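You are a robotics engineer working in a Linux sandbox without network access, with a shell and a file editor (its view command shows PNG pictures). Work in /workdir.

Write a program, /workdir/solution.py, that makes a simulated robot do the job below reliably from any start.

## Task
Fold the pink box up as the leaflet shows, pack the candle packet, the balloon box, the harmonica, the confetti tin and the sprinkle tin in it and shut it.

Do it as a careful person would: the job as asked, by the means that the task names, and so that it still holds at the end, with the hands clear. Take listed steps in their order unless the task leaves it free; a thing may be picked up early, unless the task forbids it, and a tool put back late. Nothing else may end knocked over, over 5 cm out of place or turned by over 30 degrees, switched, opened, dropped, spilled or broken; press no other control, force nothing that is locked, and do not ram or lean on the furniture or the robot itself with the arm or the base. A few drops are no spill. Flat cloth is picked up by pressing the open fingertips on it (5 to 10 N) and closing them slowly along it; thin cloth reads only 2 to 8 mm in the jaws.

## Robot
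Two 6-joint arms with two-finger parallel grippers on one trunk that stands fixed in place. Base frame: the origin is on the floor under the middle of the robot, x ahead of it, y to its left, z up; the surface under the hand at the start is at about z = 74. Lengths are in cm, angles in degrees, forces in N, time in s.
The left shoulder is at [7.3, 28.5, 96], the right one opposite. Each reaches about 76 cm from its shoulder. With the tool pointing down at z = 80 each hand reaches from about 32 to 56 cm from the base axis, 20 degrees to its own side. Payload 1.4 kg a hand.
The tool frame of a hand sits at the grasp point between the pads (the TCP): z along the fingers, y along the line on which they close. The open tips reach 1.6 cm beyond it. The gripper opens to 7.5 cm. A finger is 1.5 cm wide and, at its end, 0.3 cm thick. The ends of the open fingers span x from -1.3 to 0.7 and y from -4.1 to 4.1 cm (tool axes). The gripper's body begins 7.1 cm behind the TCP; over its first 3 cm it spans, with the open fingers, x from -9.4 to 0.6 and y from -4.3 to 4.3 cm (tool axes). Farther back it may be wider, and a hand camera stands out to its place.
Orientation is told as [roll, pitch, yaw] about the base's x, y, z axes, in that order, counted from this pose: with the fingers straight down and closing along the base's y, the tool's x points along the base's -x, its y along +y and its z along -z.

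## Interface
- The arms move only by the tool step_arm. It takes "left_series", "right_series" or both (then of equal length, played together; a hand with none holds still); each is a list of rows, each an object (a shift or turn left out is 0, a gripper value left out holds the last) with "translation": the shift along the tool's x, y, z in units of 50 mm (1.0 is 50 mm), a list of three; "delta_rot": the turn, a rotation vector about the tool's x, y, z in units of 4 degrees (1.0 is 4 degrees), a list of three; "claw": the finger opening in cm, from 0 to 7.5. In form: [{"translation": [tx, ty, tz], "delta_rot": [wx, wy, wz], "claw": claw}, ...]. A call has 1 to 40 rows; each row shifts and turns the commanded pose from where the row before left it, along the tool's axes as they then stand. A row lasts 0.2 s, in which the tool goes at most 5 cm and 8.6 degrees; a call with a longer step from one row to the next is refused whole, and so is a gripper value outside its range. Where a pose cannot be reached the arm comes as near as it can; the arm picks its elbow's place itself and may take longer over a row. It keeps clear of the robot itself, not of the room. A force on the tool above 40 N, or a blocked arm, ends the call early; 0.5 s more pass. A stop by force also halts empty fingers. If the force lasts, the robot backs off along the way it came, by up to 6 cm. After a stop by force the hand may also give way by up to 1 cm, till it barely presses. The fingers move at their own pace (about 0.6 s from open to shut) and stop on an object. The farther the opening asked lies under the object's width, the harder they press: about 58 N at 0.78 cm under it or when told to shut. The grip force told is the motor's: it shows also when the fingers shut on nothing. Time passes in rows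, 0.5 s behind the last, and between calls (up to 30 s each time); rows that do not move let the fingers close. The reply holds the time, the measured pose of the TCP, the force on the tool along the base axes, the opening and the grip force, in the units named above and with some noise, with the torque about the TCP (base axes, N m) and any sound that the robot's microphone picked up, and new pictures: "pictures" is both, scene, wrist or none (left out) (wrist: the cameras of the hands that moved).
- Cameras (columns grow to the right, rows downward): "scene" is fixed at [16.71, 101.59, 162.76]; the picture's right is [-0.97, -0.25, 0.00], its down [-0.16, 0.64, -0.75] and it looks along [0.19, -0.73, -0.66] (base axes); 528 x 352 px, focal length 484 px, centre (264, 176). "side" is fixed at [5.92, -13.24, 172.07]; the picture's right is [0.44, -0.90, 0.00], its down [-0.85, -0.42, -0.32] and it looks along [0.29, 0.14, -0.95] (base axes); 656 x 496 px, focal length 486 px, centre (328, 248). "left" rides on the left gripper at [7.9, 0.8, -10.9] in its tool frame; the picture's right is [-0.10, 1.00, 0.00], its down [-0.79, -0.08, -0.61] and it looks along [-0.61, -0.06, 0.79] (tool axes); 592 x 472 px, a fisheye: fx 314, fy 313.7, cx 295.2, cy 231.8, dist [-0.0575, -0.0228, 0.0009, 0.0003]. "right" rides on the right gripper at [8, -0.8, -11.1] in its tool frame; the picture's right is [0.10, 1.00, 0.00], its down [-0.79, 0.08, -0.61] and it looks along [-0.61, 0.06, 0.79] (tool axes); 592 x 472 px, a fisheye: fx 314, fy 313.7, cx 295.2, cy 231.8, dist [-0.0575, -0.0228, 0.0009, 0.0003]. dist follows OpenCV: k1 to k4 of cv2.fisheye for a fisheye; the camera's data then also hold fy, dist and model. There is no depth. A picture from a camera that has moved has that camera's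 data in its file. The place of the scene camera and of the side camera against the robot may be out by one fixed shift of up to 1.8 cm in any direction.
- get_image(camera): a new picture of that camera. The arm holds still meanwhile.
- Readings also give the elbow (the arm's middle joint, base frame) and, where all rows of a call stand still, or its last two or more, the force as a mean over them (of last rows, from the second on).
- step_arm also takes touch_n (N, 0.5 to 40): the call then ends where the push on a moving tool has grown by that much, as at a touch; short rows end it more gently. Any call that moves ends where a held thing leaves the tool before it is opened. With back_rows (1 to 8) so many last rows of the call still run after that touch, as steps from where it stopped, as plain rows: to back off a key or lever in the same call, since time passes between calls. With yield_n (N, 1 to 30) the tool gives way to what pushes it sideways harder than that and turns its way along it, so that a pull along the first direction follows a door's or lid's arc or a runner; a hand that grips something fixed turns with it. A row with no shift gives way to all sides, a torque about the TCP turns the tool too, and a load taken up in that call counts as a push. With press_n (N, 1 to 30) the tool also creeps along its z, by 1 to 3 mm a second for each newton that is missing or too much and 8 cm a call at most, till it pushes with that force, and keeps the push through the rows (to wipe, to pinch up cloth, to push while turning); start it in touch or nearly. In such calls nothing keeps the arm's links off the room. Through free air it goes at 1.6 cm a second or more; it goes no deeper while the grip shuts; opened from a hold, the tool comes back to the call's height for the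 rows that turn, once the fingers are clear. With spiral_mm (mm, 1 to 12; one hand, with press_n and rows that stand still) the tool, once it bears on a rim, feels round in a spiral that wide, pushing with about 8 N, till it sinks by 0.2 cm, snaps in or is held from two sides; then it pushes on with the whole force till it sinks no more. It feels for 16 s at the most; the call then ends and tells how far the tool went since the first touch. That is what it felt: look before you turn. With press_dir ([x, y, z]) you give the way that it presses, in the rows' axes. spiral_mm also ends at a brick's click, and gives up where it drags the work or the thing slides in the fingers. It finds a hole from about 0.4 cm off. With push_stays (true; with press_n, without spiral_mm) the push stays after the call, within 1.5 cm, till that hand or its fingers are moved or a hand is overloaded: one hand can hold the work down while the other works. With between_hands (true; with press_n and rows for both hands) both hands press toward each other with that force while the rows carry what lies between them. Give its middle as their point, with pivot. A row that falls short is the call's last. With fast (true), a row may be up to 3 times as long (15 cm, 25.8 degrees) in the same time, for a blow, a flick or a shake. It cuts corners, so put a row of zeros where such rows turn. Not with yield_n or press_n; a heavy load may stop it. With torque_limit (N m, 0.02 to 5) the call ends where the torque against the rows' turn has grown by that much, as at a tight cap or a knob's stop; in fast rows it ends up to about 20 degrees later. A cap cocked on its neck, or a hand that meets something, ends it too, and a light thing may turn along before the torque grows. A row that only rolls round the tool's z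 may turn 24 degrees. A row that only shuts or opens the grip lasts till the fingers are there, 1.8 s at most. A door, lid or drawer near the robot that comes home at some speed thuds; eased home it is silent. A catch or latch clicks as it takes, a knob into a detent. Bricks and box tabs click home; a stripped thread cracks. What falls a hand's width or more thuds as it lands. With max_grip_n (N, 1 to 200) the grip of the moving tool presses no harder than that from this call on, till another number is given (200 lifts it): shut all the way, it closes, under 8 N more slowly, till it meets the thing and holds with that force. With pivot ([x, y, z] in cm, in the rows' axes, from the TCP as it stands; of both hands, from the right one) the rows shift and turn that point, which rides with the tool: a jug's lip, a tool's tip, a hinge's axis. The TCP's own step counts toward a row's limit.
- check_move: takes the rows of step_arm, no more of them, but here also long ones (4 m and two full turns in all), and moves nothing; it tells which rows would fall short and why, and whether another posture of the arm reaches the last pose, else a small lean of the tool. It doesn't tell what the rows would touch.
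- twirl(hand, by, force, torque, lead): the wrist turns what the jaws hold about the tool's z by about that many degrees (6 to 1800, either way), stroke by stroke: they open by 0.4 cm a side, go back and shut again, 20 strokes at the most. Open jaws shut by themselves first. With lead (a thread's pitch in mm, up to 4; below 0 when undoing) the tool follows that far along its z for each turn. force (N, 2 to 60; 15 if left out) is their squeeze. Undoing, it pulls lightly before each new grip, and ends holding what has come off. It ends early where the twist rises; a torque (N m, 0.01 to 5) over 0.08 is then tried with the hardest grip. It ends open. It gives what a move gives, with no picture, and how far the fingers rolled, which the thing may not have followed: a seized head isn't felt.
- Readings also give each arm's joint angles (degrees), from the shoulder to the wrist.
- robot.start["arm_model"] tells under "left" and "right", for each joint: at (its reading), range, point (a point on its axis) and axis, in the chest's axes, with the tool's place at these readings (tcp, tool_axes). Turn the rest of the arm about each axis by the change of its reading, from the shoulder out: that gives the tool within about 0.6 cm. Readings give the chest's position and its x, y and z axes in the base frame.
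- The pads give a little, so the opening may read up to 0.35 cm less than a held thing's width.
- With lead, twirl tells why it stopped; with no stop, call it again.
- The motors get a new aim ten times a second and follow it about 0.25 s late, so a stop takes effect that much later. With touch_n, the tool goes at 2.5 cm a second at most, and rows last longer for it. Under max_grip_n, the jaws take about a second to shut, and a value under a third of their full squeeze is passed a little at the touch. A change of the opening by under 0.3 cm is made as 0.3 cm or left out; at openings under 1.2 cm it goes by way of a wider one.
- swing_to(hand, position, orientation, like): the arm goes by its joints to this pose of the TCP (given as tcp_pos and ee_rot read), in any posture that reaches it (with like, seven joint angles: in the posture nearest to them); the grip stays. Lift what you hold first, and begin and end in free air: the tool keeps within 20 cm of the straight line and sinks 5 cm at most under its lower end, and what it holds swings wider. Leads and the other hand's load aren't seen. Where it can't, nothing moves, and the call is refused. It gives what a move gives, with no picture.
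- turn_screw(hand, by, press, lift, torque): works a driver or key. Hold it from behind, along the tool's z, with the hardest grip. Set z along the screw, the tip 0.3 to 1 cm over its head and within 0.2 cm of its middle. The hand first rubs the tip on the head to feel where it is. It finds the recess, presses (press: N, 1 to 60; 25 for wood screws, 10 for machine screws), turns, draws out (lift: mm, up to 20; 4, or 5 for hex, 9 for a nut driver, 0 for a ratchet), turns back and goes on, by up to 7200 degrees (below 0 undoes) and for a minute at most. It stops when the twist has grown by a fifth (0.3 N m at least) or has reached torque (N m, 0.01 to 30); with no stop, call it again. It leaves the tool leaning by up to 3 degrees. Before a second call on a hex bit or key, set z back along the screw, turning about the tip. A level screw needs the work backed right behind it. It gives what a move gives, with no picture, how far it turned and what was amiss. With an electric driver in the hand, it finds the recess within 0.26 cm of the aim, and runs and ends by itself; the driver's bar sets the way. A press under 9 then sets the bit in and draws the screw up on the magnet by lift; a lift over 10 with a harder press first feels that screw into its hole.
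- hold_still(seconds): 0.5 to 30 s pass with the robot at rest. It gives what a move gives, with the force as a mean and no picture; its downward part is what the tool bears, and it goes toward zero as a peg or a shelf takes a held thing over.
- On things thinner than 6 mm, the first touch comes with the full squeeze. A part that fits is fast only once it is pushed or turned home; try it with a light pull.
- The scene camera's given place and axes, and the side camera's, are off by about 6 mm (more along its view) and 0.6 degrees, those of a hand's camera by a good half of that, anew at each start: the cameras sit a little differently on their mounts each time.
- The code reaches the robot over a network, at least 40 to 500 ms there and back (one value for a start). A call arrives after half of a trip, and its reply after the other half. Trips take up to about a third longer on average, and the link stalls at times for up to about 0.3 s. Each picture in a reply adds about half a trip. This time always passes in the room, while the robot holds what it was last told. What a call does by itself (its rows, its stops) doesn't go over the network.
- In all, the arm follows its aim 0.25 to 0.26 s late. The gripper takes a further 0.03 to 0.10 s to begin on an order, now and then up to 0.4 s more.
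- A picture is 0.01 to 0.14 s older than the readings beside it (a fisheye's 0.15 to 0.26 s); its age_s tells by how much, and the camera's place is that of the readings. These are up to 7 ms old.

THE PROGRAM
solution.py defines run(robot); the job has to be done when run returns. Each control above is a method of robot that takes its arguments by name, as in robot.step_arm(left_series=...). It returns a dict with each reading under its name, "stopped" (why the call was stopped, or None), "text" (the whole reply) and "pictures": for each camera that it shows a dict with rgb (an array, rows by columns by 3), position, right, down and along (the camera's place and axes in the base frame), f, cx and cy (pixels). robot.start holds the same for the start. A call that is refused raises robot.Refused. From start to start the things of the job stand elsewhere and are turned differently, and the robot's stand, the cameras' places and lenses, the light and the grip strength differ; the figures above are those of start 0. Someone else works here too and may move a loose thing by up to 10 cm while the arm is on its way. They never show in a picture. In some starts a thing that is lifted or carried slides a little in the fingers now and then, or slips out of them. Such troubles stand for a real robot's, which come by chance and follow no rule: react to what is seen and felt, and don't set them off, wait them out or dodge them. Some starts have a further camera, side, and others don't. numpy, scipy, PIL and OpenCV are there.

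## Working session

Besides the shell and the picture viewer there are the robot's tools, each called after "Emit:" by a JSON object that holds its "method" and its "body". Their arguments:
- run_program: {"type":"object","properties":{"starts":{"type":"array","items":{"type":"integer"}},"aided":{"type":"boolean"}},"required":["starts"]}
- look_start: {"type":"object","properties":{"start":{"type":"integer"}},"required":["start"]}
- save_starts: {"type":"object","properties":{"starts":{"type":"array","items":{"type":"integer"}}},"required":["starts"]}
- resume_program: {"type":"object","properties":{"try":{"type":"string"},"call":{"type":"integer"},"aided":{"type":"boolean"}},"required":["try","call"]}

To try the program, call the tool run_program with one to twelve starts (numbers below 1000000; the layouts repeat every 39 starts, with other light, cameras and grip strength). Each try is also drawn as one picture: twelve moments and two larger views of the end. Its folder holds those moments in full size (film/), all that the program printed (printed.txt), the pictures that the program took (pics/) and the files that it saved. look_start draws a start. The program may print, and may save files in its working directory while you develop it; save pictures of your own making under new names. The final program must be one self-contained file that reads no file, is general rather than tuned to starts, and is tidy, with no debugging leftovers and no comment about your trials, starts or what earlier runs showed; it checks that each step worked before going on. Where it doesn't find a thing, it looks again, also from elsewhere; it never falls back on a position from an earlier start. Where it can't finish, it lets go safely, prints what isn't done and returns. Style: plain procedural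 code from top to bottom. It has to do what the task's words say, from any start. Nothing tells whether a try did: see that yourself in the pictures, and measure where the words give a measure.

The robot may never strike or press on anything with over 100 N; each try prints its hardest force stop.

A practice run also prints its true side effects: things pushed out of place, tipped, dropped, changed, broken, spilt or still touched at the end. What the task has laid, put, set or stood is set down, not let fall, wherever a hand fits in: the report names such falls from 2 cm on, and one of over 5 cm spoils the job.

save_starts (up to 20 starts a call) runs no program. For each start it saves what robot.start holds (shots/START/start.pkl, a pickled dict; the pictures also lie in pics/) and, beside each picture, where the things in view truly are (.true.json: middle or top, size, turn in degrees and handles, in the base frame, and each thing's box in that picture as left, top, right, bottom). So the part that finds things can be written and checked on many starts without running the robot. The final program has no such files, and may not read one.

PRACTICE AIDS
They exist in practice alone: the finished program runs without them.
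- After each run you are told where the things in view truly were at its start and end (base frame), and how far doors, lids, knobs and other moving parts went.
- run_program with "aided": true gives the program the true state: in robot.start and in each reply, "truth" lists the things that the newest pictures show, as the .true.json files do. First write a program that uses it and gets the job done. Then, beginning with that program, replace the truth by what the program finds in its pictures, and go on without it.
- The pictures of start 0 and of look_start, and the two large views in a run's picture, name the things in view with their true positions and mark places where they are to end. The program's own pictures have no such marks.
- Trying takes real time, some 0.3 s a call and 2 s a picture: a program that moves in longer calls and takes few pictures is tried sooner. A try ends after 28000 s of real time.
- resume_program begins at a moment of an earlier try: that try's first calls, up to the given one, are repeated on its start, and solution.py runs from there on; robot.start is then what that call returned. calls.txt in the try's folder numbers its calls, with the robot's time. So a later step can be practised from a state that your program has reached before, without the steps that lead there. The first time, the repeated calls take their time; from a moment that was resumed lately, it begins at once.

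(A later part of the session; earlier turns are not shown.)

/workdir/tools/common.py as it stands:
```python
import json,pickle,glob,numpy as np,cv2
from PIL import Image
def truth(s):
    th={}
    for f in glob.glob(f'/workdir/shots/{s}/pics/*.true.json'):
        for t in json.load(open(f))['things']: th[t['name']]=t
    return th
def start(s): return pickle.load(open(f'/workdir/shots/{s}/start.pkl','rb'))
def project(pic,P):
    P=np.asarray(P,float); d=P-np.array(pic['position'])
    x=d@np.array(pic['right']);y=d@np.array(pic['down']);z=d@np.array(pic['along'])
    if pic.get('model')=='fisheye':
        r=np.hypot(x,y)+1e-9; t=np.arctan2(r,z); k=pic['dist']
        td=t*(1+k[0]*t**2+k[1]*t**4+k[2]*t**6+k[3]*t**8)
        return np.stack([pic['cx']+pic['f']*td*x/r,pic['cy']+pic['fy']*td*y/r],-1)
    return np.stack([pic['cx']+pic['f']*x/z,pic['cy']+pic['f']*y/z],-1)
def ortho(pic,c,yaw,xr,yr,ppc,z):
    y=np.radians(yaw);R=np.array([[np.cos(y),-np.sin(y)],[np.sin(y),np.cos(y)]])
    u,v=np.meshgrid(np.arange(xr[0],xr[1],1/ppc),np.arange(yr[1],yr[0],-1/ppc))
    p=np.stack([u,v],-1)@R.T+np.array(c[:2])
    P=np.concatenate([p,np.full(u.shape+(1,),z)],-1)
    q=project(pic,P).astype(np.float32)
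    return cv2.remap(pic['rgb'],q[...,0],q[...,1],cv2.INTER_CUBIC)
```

```bash
cd /workdir; cat tools/maps.py; python - <<'E'
import sys; sys.path.insert(0,'tools')
from common import *
for s in range(39):
    t=truth(s);b=t['pink box']
    names=[n for n in t if 'pink box' not in n and 'goal' not in n]
    print(s,np.round(b['centre'][:2]).astype(int).tolist(),round(b['yaw']),' '.join(f"{n[:4]}{t[n]['centre'][0]:.0f},{t[n]['centre'][1]:.0f}" for n in sorted(names) if 'centre' in t[n]))
E
```

```text
import sys;sys.path.insert(0,'tools')
from common import *
ims=[]
for s in map(int,sys.argv[1:]):
    st=start(s);P=st['pictures']
    a=ortho(P['side'],(0,0),-90,(-75,50),(0,95),3,74);b=ortho(P['scene'],(0,0),-90,(-75,50),(0,95),3,74)
    im=np.where((a.sum(2)==0)[...,None],b,a).copy()
    for x in range(0,100,20): cv2.line(im,(0,(95-x)*3),(375,(95-x)*3),(255,255,0),1) if x in(20,60) else 0
    for y in(-30,30): cv2.circle(im,((75-y)*3,89*3),4,(255,0,0),-1)
    cv2.putText(im,str(s),(5,20),0,.7,(255,255,255),2);ims.append(im)
Image.fromarray(np.vstack([np.hstack(ims[i:i+4]) for i in range(0,len(ims),4)])).save('tmp/a.png')
0 [39, 12] -16 ball37,-28 cand28,-12 conf51,-20 harm35,-16 spri29,-26
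1 [54, 20] 21 ball47,-11 cand36,10 conf34,-20 harm49,-23 spri45,-0
2 [54, 20] 22 ball71,-16 cand62,-1 conf42,-15 harm53,-18 spri50,-7
3 [46, 26] 29 ball45,-6 cand58,2 conf26,22 harm33,-5 spri25,3
4 [44, 20] -10 ball51,-14 cand57,-2 conf31,2 harm46,-2 spri34,-8
5 [33, 11] 23 ball52,-17 cand34,-20 conf51,-5 harm41,-10 spri37,-31
6 [47, 13] 3 ball61,-14 cand50,-9 conf66,3 harm51,-32 spri52,-23
7 [39, 16] -24 ball39,-13 cand35,-29 conf55,-14 harm48,-7 spri46,-15
8 [50, 14] 1 ball41,-10 cand50,-11 conf61,-15 harm59,-7 spri68,4
9 [43, 14] 13 ball54,-14 cand36,-11 conf27,-4 harm43,-22 spri43,-7
10 [42, 28] -35 ball58,8 cand33,-8 conf55,-9 harm49,1 spri29,3
11 [52, 17] 11 ball72,-3 cand57,-16 conf60,-7 harm47,-5 spri37,-6
12 [41, 16] 10 ball30,-21 cand49,-4 conf29,-7 harm38,-6 spri43,-16
13 [36, 23] 31 ball51,-6 cand38,-6 conf55,3 harm23,4 spri54,-14
14 [49, 18] -3 ball35,-26 cand50,-26 conf52,-10 harm26,-12 spri37,-10
15 [42, 34] 8 ball50,-2 cand29,-8 conf28,3 harm36,7 spri38,-0
16 [39, 19] 14 ball59,-4 cand41,-24 conf30,-10 harm46,-7 spri50,-22
17 [46, 15] 26 ball46,-28 cand41,-16 conf54,-12 harm30,-4 spri39,-8
18 [39, 25] 3 ball37,-25 cand44,-13 conf56,3 harm57,14 spri43,-3
19 [50, 17] -7 ball29,-22 cand33,-4 conf24,-7 harm36,-17 spri56,-15
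20 [37, 20] 32 ball26,-6 cand32,-18 conf24,3 harm35,-2 spri50,-3
21 [50, 31] -2 ball43,8 cand39,-4 conf56,-5 harm52,-14 spri47,-3
22 [40, 13] 6 ball46,-16 cand33,-19 conf46,-6 harm25,-3 spri36,-8
23 [33, 10] -7 ball47,-20 cand21,-25 conf36,-14 harm39,-24 spri29,-16
24 [43, 28] -34 ball55,-4 cand33,-10 conf48,5 harm30,2 spri54,4
25 [43, 28] -11 ball45,6 cand60,-13 conf54,8 harm43,-3 spri31,2
26 [51, 25] 16 ball52,-1 cand64,5 conf58,-18 harm41,-11 spri40,5
27 [52, 8] -31 ball54,-19 cand40,-18 conf35,-25 harm35,-6 spri42,-31
28 [36, 16] -14 ball47,-7 cand40,-17 conf23,-3 harm24,-20 spri30,-5
29 [39, 8] 23 ball45,-15 cand37,-24 conf34,-14 harm25,-14 spri58,-4
30 [36, 22] 19 ball30,-3 cand39,-21 conf42,1 harm21,-4 spri18,11
31 [53, 26] -36 ball59,-1 cand56,-18 conf43,-20 harm46,-4 spri67,3
32 [44, 10] 15 ball54,-12 cand54,-30 conf40,-21 harm36,-12 spri52,-21
33 [46, 4] -6 ball60,-29 cand48,-19 conf63,-5 harm62,-12 spri72,-8
34 [48, 20] 14 ball65,-16 cand53,-19 conf47,-4 harm33,-10 spri68,-2
35 [41, 5] 14 ball43,-22 cand32,-19 conf59,-16 harm38,-32 spri51,-19
36 [39, 13] -30 ball28,-10 cand32,-22 conf54,-10 harm51,-27 spri44,-12
37 [50, 18] -9 ball52,-17 cand38,-11 conf49,-6 harm44,-30 spri67,-7
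38 [47, 13] 0 ball56,-26 cand41,-16 conf64,-19 harm52,-10 spri43,-8
```

```bash
cd /workdir; wc -l dev/*.py tools/*.py solution.py; cat solution.py
```

```text
  120 dev/box.py
  250 dev/core.py
  347 dev/fold.py
   36 dev/kin.py
   19 dev/rec.py
   20 dev/vis0.py
   28 tools/avg.py
   31 tools/coll.py
   27 tools/coll2.py
   16 tools/coll3.py
   23 tools/common.py
   38 tools/dry.py
    9 tools/forces.py
   21 tools/geo.py
   30 tools/kin_check.py
   11 tools/lag.py
   11 tools/maps.py
   13 tools/mont.py
   18 tools/reach_front.py
   18 tools/stiff.py
   14 tools/summ.py
    9 tools/t1.py
   12 tools/t2.py
   57 tools/t3.py
   11 tools/t4.py
   12 tools/t5.py
   20 tools/t6.py
   37 tools/t7.py
   13 tools/tips.py
   13 solution.py
 1284 total
import sys; sys.path.insert(0,'/workdir/dev')
from fold import *; from rec import Rec
import core
np.set_printoptions(precision=1,suppress=True,linewidth=160,legacy='1.25')
def run(robot):
    robot=Rec(robot);restore(robot,'080_start35/wingR25');follow();core.STRICT=False;h='left'
    for R,w in((tool(10,22),0),(tool(10,0,22),0),(tool(10,12),0)):
        T=at(R,[47,48,74.1]);hop(h,T,claw=w);send()
        for c in np.arange(10,19,1.):
            core.CAP=c;go(h,push=[0,0,-39.]-.2*39*R[:,2]*[1,1,0],rows=2);wait(h,3);cmd=q_of(h,S[h]['cmd']);ok=send()
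            print(c,cmd-read_q(h),S['now']['left_contact_force'],put(where(h),[0,0,1.6]))
            if not ok: break
        lift_off(h);send()
```

```bash
cd /workdir; cat dev/core.py
```

```text
import numpy as np,cv2,pickle
from box import *
HANDS=('left','right')
TABLE=74.
PLAY=np.array([.25,.75,.45,.38,.4,.4])
def friction(q): return np.array([.25,.42+.45*max(0,np.sin(np.radians(q[1]))),.45,.38,.4,.4])
BACKLASH=np.array([-.15,-.05,0,0,-.05,-.05])
TIPS=np.array([[.62,-3.9,1.55],[.62,3.9,1.55]])
S={}
robot=None
def begin(r):
    global robot
    robot=r;S['now']=r.start;S['shots']=[];S['ang']={}
    for h in HANDS:
        q=read_q(h);S[h]=dict(off=np.zeros(6),mount=MOUNT[h],cmd=T_of(h,q),aim=T_of(h,q),lead=np.zeros(6),claw=7.5,way=np.zeros(6),tips=[])
def T_of(h,q): p,R=fk(h,q);return frame(R,p)
def q_of(h,T): return ik(h,T[:3,3],T[:3,:3])
def read_q(h):
    q=ik(h,*pose(S['now'],h));j=joints(S['now'],h)
    return q if q is not None and np.abs(q-j).max()<.5 else j
def true_q(h): return read_q(h)+S[h]['off']+BACKLASH*S[h]['way']
def where(h): return T_of(h,true_q(h))
def gap(A,B): return np.linalg.norm(A[:3,3]-B[:3,3]),np.degrees(Ro.from_matrix(A[:3,:3].T@B[:3,:3]).magnitude())
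def blend(A,B,s,about=(0,0,1.5)):
    R=A[:3,:3]@Ro.from_rotvec(s*Ro.from_matrix(A[:3,:3].T@B[:3,:3]).as_rotvec()).as_matrix()
    return frame(R,(1-s)*put(A,about)+s*put(B,about)-R@about)
def spread(A,goals,step,spin=5.):
    out=[]
    for B in goals:
        d,a=gap(A,B);n=max(1,int(np.ceil(max(d/step,a/spin))))
        out+=[blend(A,B,(i+1)/n) for i in range(n)];A=B
    return out
def sync(h):
    a=S[h];q=read_q(h);T=T_of(h,q)
    S['now']=robot.swing_to(hand=h,position=T[:3,3].tolist(),orientation=eul(T[:3,:3]).tolist(),like=np.insert(q,2,0).tolist())
    a['cmd']=T;a['lead']=np.zeros(6);a['aim']=T_of(h,q+a['off'])
def row(A,B):
    D=inv(A)@B
    return {'translation':(D[:3,3]/5).tolist(),'delta_rot':(np.degrees(Ro.from_matrix(D[:3,:3]).as_rotvec())/4).tolist()}
def play(paths,claws={},rest=1,**opts):
    """Plays one pose per row for each hand, leading each joint by its friction."""
    n=max(len(p) for p in paths.values())+rest;rows={}
    for h,path in paths.items():
        a=S[h];q0=q_of(h,a['aim']);rows[h]=[];cl=claws.get(h)
        for i in range(n):
            T=path[min(i,len(path)-1)] if path else a['aim'];q=q_of(h,T)
            if margin(q)<0: raise RuntimeError(f'{h} cannot reach {np.round(T[:3,3],1)} {q}')
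            a['lead']=np.clip(a['lead']+6*(q-q0),-PLAY,PLAY);q0=q
            C=T_of(h,q-a['off']+a['lead']*(1-BACKLASH/PLAY));rows[h].append(row(a['cmd'],C));a['cmd']=C;a['aim']=T
            c=cl[i] if np.ndim(cl) and i<len(cl) else cl if cl is not None and not np.ndim(cl) and i==0 else None
            if c is not None: rows[h][-1]['claw']=a['claw']=float(np.clip(c,0,7.5))
        a['way']=a['lead']/PLAY
    for i in range(0,n,40):
        k={h+'_series':r[i:i+40] for h,r in rows.items()}
        S['now']=robot.step_arm(**k,**opts)
        short=[v for k,v in S['now'].items() if 'out of reach' in k]
        if S['now']['stopped'] or short: raise RuntimeError(f"STOP {S['now']['stopped']} {short}")
    return True
def move(h,*goals,step=3.,claw=None,rest=1,**opts):
    path=spread(S[h]['aim'],goals,step)
    if step>1 and len(path)>1: path[-1:]=[blend(path[-2],path[-1],s) for s in (.6,.9,1)]
    return play({h:path},{h:claw},rest,**opts)
def picture(c): return robot.get_image(camera=c)['pictures'][c]
def eye(h): return where(h)@S[h]['mount']
def shoot(h):
    pic=picture(h);B=S['box'];C,_,found,e=fit(pic,inv(B)@eye(h),{})
    rms=np.sqrt(np.mean(e**2)) if len(e) else 9
    if S[h]['claw']>7.4: S[h]['tips'].append(tip_pixels(pic,h))
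    S[h]['lens']={k:v for k,v in pic.items() if k not in('rgb','pink')}
    if len(e)>70 and rms<1.1:
        P=np.concatenate([f[1] for f in found]);q=np.concatenate([f[2] for f in found]);n=np.concatenate([f[3] for f in found])
        S['shots'].append(dict(h=h,q=read_q(h)+BACKLASH*S[h]['way'],P=P[::2],px=q[::2],n=n[::2]))
    return len(e),round(float(rms),2)
def calibrate():
    B0=S['box'];shots=S['shots'];N=len(shots)
    def parts(x): return {h:(x[12*i:12*i+6],MOUNT[h]@frame(turn(x[12*i+9:12*i+12]),x[12*i+6:12*i+9])) for i,h in enumerate(HANDS)},B0@frame(rz(x[26]),[x[24],x[25],0])
    def res(x):
        arms,B=parts(x);o=[x[:24]/np.tile([2,2,2,2,2,3,.3,.3,.3,.4,.4,.4],2),x[24:27]/10]
        for s in shots:
            off,M=arms[s['h']];C=inv(B)@T_of(s['h'],s['q']+off)@M
            o.append(((proj(S[s['h']]['lens'],C,s['P'])-s['px'])*s['n']).sum(1)/6)
        for h in HANDS:
            if S[h]['tips']: o.append((proj(S[h]['lens'],arms[h][1],TIPS)-np.median(S[h]['tips'],0)).ravel()/.7)
        return np.concatenate(o)
    r=least_squares(res,np.zeros(27));arms,S['box']=parts(r.x)
    for h in HANDS:
        a=S[h];q=q_of(h,a['aim'])-a['off'];a['off'],a['mount']=arms[h];a['aim']=T_of(h,q+a['off'])
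    return r
def tool(az,lean=0,tilt=0,spin=0): return rz(az)@ry(-lean)@rx(tilt)@rz(spin)@DOWN
def bearing(h,p): return np.degrees(np.arctan2(p[1]+30*SG[h],p[0]-6))
def at(R,p,point=(0,0,1.55)): return frame(R,np.asarray(p,float)-R@np.asarray(point,float))
def park(h): move(h,frame(tool(0),[30,-38*SG[h],96]),step=3.4)
def survey():
    for h in HANDS: sync(h)
    park('right')
    for h in HANDS:
        for (x,y,z,lean,tilt,spin) in [(2,3,14,0,0,0),(0,0,8,10,25,55),(3,8,9,30,-25,-55),(0,-5,7,0,-25,50),(2,2,8,35,20,-20),(-3,3,8,5,10,-65)]:
            p=put(S['box'],[x,y,z])
            while margin(q_of(h,T:=frame(tool(bearing(h,p),lean,tilt,spin),p)))<8 and lean<70: lean+=5
            move(h,T,step=3.4,rest=2);print(h,lean,shoot(h))
        r=calibrate();park(h)
    print(np.round(r.x,2),np.round(S['box'][:3,3],2),np.degrees(np.arctan2(S['box'][1,0],S['box'][0,0])))
def save(name):
    S['now']={k:v for k,v in S['now'].items() if k!='pictures'}
    S['n']=robot.n;pickle.dump(S,open(name+'.ck','wb'));print('CK',name,robot.n,S['now'].get('time_s'))
def restore(r,path):
    global robot
    robot=r;S.update(pickle.load(open('/workdir/runs/'+path+'.ck','rb')))
    r.n=S.get('n',0)
    if 'left_tcp_pos' in r.start:
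        assert abs(r.start['time_s']-S['now']['time_s'])<.3,(r.start['time_s'],S['now']['time_s']);S['now']=r.start
def truth(): return {t['name'].replace('pink box ',''):t for t in S['now'].get('truth',[])}
def angs():
    short=lambda n:''.join(w[0] for w in n.split()) if ' ' in n else n
    return ' '.join(f"{short(n)}={t['now']:.0f}" for n,t in sorted(truth().items()) if 'now' in t and abs(t['now'])>.5)
def bpose():
    b=truth().get('pink box');return (b['centre'],b['yaw'],b['tilt']) if b else None
def rep(tag,h,pt=(0,0,1.6)):
    I=inv(S['box']);n=S['now']
    print(tag,'aim',put(I@S[h]['aim'],pt),'is',put(I@where(h),pt),'F',I[:3,:3]@n.get(h+'_mean force',n[h+'_contact_force']),n[h+'_grip_width'],angs(),bpose())
def bx(R,p,pt=(0,0,1.6)): return S['box']@at(R,p,pt)
def byaw(): return np.degrees(np.arctan2(S['box'][1,0],S['box'][0,0]))

def chainlinks(h,q):
    g=SG[h];A=rz(g*q[0]);p2=np.array([6.,-30.*g,96.])+A@[2,0,0];B=A@ry(q[1]);p3=p2+B@[0,0,26.4];C=B@ry(q[2]-90);p4=p3+C@[24.5,0,6.]
    D=C@ry(q[3]);F=D@rz(-g*(q[4]-90))@rx(g*q[5])
    return [frame(C,p3),frame(D,p4),frame(F@T0,p4+D@[7.4,0,0]+F@[16.63,0,-4.4])]
BALLS=[np.array([(x,0,5+x/24,4.) for x in np.linspace(2,24.5,7)]),np.array([(7.4,0,5,4.3),(3.5,0,3,3.8),(7.4,0,0,4.2)]),
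 np.array([(-4.4,0,-13,3.5),(-4.4,0,-10,3.5),*[(x,y,-8.5,2.2) for x in(-7.5,-4.4,-1.3) for y in(-3,3)],(8,0,-11.5,2.5),(4,0,-12,1.5),(-2,0,-4.5,2.5),(-.7,0,-1.5,1.3)])]
RADII=np.concatenate([b[:,3] for b in BALLS])
def balls(h,q): return np.concatenate([put(T,b[:,:3]) for T,b in zip(chainlinks(h,q),BALLS)])
def clearance(A,B): return float((np.linalg.norm(A[:,None]-B[None],axis=2)-RADII[:,None]-RADII[None]).min())
def other(h): return HANDS[h=='left']
def best_hold(h,spots,poses):
    O=[balls(other(h),q_of(other(h),T)) for T in poses];best=[]
    for p in spots:
        w=put(S['box'],[*p,.3])
        for lean in(0,15,30):
            for tilt in(-30,-15,0,15,30):
                for spin in(-80,-40,0,40,80):
                    T=at(tool(bearing(h,w),lean,tilt,spin),w);q=q_of(h,T)
                    if margin(q)<10: continue
                    b=balls(h,q)
                    if (b[:-2,2]-RADII[:-2]).min()<TABLE+3 or (b[7:,0]-RADII[7:]).min()<18: continue
                    best.append((min(4,min(clearance(b,o) for o in O))-.02*(abs(lean)+abs(tilt))-.003*abs(spin),p,(lean,tilt,spin),T))
    best.sort(key=lambda t:-t[0]);print('hold',best[0][:3]);return best[0][3]
def shift(T,d): return frame(T[:3,:3],T[:3,3]+d)
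def hold(h,T,depth=2.):
    move(h,shift(T,[0,0,9]),shift(T,[0,0,1.5]),claw=0);move(h,shift(T,[0,0,-depth]),step=.7)
def above(h,T,dz):
    """T raised by dz, leaning outward as far as the reach needs."""
    az=bearing(h,T[:3,3]);tip=put(T,[0,0,1.6])+[0,0,dz]
    for lean in range(0,60,3):
        U=at(rz(az)@ry(-lean)@rz(-az)@T[:3,:3],tip,(0,0,1.6));q=q_of(h,U)
        if q is not None and q[2]>35 and margin(q)>3: return U
    return shift(T,[0,0,dz])
def glide(h,T):
    """Rows that go to T in joint space."""
    a,b=q_of(h,S[h]['aim']),q_of(h,T);fine=[T_of(h,a+(b-a)*s) for s in np.linspace(0,1,21)]
    n=int(max(max(d/3.4,t/5.) for d,t in map(gap,fine,fine[1:]))*20)+1
    return [T_of(h,a+(b-a)*s/n) for s in [*range(1,n),n-.4,n-.1,n]]
def travel(h,T,claw=None,**k): return play({h:glide(h,T)},{h:claw},**k)
def hold(h,T,depth=2.):
    travel(h,above(h,T,9),claw=0);move(h,shift(T,[0,0,1.5]));move(h,shift(T,[0,0,-depth]),step=.7)

STIFF=np.radians([80,80,80,10,10,10.])
def sag(h,T,force,point=(0,0,1.5)):
    """Joint deflection that a force exerted at a point of the tool takes."""
    J=jac(h,q_of(h,T));return J.T@np.r_[force,np.cross(T[:3,:3]@point,force)]/100/STIFF
def go(h,T=None,push=(0,0,0),claw=None,step=3.,rows=1,point=(0,0,1.5),joint=False,more=0):
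    """Queues rows that take a hand to T, where it exerts the force push (base axes)."""
    a=S[h];A=a['aim'];T=A if T is None else T;s0=a.get('sag',np.zeros(6));qa,qb=q_of(h,A),q_of(h,T)
    if margin(qb)<0: raise RuntimeError(f'{h} cannot reach {np.round(T[:3,3],1)} {qb}')
    s1=more+(s0 if push is None else sag(h,T,np.asarray(push,float),np.asarray(point,float)))
    s1=s1/max(1,np.abs(s1).max()/CAP)
    pose_at=(lambda s:T_of(h,qa+(qb-qa)*s)) if joint else (lambda s:blend(A,T,s))
    fine=[pose_at(s) for s in np.linspace(0,1,9)]
    n=max(rows,int(np.ceil(8*max(max(d/step,t/5.5) for d,t in map(gap,fine,fine[1:])))),int(np.ceil(np.abs(s1-s0).max()/2.5)))
    steps=[i/n for i in range(1,n+1)] if step<2 or n<3 else [*[i/n for i in range(1,n)],1-.4/n,1-.1/n,1]
    c0=a['claw'];q0=qa+s0
    for s in steps:
        q=q_of(h,pose_at(s))
        if margin(q)<0: raise RuntimeError(f'{h} cannot pass {np.round(pose_at(s)[:3,3],1)} {q}')
        q=q+s0+(s1-s0)*s;a['lead']=np.clip(a['lead']+6*(q-q0),-PLAY,PLAY);q0=q
        C=T_of(h,q-a['off']+a['lead']/PLAY*(friction(q)-BACKLASH));d,t=gap(a['cmd'],C);k=int(max(d/4.9,t/8.4))+1;B=a['cmd']
        for i in range(k):
            X=blend(B,C,(i+1)/k,(0,0,0));a.setdefault('rows',[]).append(row(a['cmd'],X));a['cmd']=X
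        if claw is not None: a['rows'][-1]['claw']=a['claw']=float(np.clip(claw if step>=2 else c0+(claw-c0)*s,0,7.5))
    a['aim'],a['sag'],a['way']=T,s1,a['lead']/PLAY
def wait(h,n=1): S[h].setdefault('rows',[]).extend({'translation':[0,0,0]} for _ in range(n))
def row_pose(r): return frame(turn(4*np.array(r.get('delta_rot',[0,0,0.]))),5*np.array(r.get('translation',[0,0,0]),float))
def send(rest=1,**opts):
    rows={h:S[h].pop('rows') for h in HANDS if S[h].get('rows')};n=max(map(len,rows.values()))+rest
    rows={h:(r+[{'translation':[0,0,0]}]*n)[:n] for h,r in rows.items()}
    while rows:
        last=all(len(r)<=40 for r in rows.values())
        S['now']=robot.step_arm(**{h+'_series':r[:40] for h,r in rows.items()},**{k:v for k,v in opts.items() if last or k!='pictures'})
        why=S['now']['stopped'];short=[v for k,v in S['now'].items() if 'out of reach' in k]
        if why and 'left the tool' in why and not short:
            k=int(why.split()[3]);again={};print('(slip)',end='')
            for h in HANDS:
                later=rows.get(h,[])[k:];C=S[h]['cmd'];A=T_of(h,read_q(h))
                for r in later[::-1]: C=C@inv(row_pose(r))
                if h in rows or np.abs(S[h].get('sag',0)).max()>.3:
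                    way=[blend(A,C,s,(0,0,0)) for s in np.linspace(0,1,5)];again[h]=[row(a,b) for a,b in zip(way,way[1:])]+later
                    claws=[r['claw'] for r in rows.get(h,[])[:k] if 'claw' in r]
                    if claws: again[h][3]['claw']=claws[-1]
                else: S[h]['cmd']=A
            n=max(map(len,again.values()))+1;rows={h:(r+[{'translation':[0,0,0]}]*n)[:n] for h,r in again.items()};continue
        if why or short:
            print('STOP',str(why)[:75],str(short)[:150])
            for h in (HANDS if why else rows): S[h].update(cmd=T_of(h,read_q(h)),aim=where(h),sag=np.zeros(6),lead=np.zeros(6))
            if STRICT: raise RuntimeError('stopped')
            return False
        rows={h:r[40:] for h,r in rows.items() if not last}
    return True
STRICT=True;CAP=12.5
def bdir(v): return S['box'][:3,:3]@np.asarray(v,float)
def say(tag,h=None,pt=(0,0,1.6)):
    I=inv(S['box']);n=S['now'];b=bpose()
    print(tag,*([] if h is None else [put(I@where(h),pt),'F',(I[:3,:3]@n[h+'_contact_force']).round(0),n[h+'_grip_width'],n[h+'_grasp_force']]),angs(),*([] if not b else [put(I,b[0])[:2].round(1),round(b[1]-byaw())]))
def track():
    """Development: follows the box by the true state."""
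    b=bpose()
    if b is None or (globals().get('DRY') and S.get('tracked')): return
    S['tracked']=globals().get('DRY')
    T=frame(rz(b[1]),[*b[0][:2],TABLE])
    if 'gauge' not in S: S['gauge']=S['box']@inv(T)
    S['box']=S['gauge']@T
def tang(n): return truth().get(n,{}).get('now',0)

def settle(h,tol=.15,tries=3):
    """Corrects each joint by its reading until the fingertips are where they were sent."""
    a=S[h]
    for _ in range(tries):
        if np.linalg.norm(put(where(h),[0,0,1.5])-put(a['aim'],[0,0,1.5]))<tol: return
        q=read_q(h);e=q_of(h,a['aim'])-true_q(h);c=q_of(h,a['cmd']);big=np.abs(e)>np.array([.08,.12,.12,.25,.25,.3]);way=np.where(big,np.sign(e),a['way'])
        c=np.where(big,np.where((c-q)*e>0,c+e,q+e+way*friction(q)),c);C=T_of(h,c)
        a['rows']=[row(a['cmd'],C)];a.update(cmd=C,way=way,lead=way*PLAY);send()

def miss(h): return put(S[h]['aim'],[0,0,1.5])-put(where(h),[0,0,1.5])
def trim(h,tol=.2,tries=2,most=np.array([5,5,4,16,12,5])):
    """Leans on each joint by what it lacks, so that the hand gets to its aim against a steady load."""
    a=S[h]
    for _ in range(tries):
        if np.linalg.norm(miss(h))<tol: return
        s0=a.get('sag',np.zeros(6));go(h,push=None,more=np.clip(s0+.8*(q_of(h,a['aim'])-true_q(h)),-most,most)-s0,step=1);send()


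def lack(h): return q_of(h,S[h]['aim'])-true_q(h)
```

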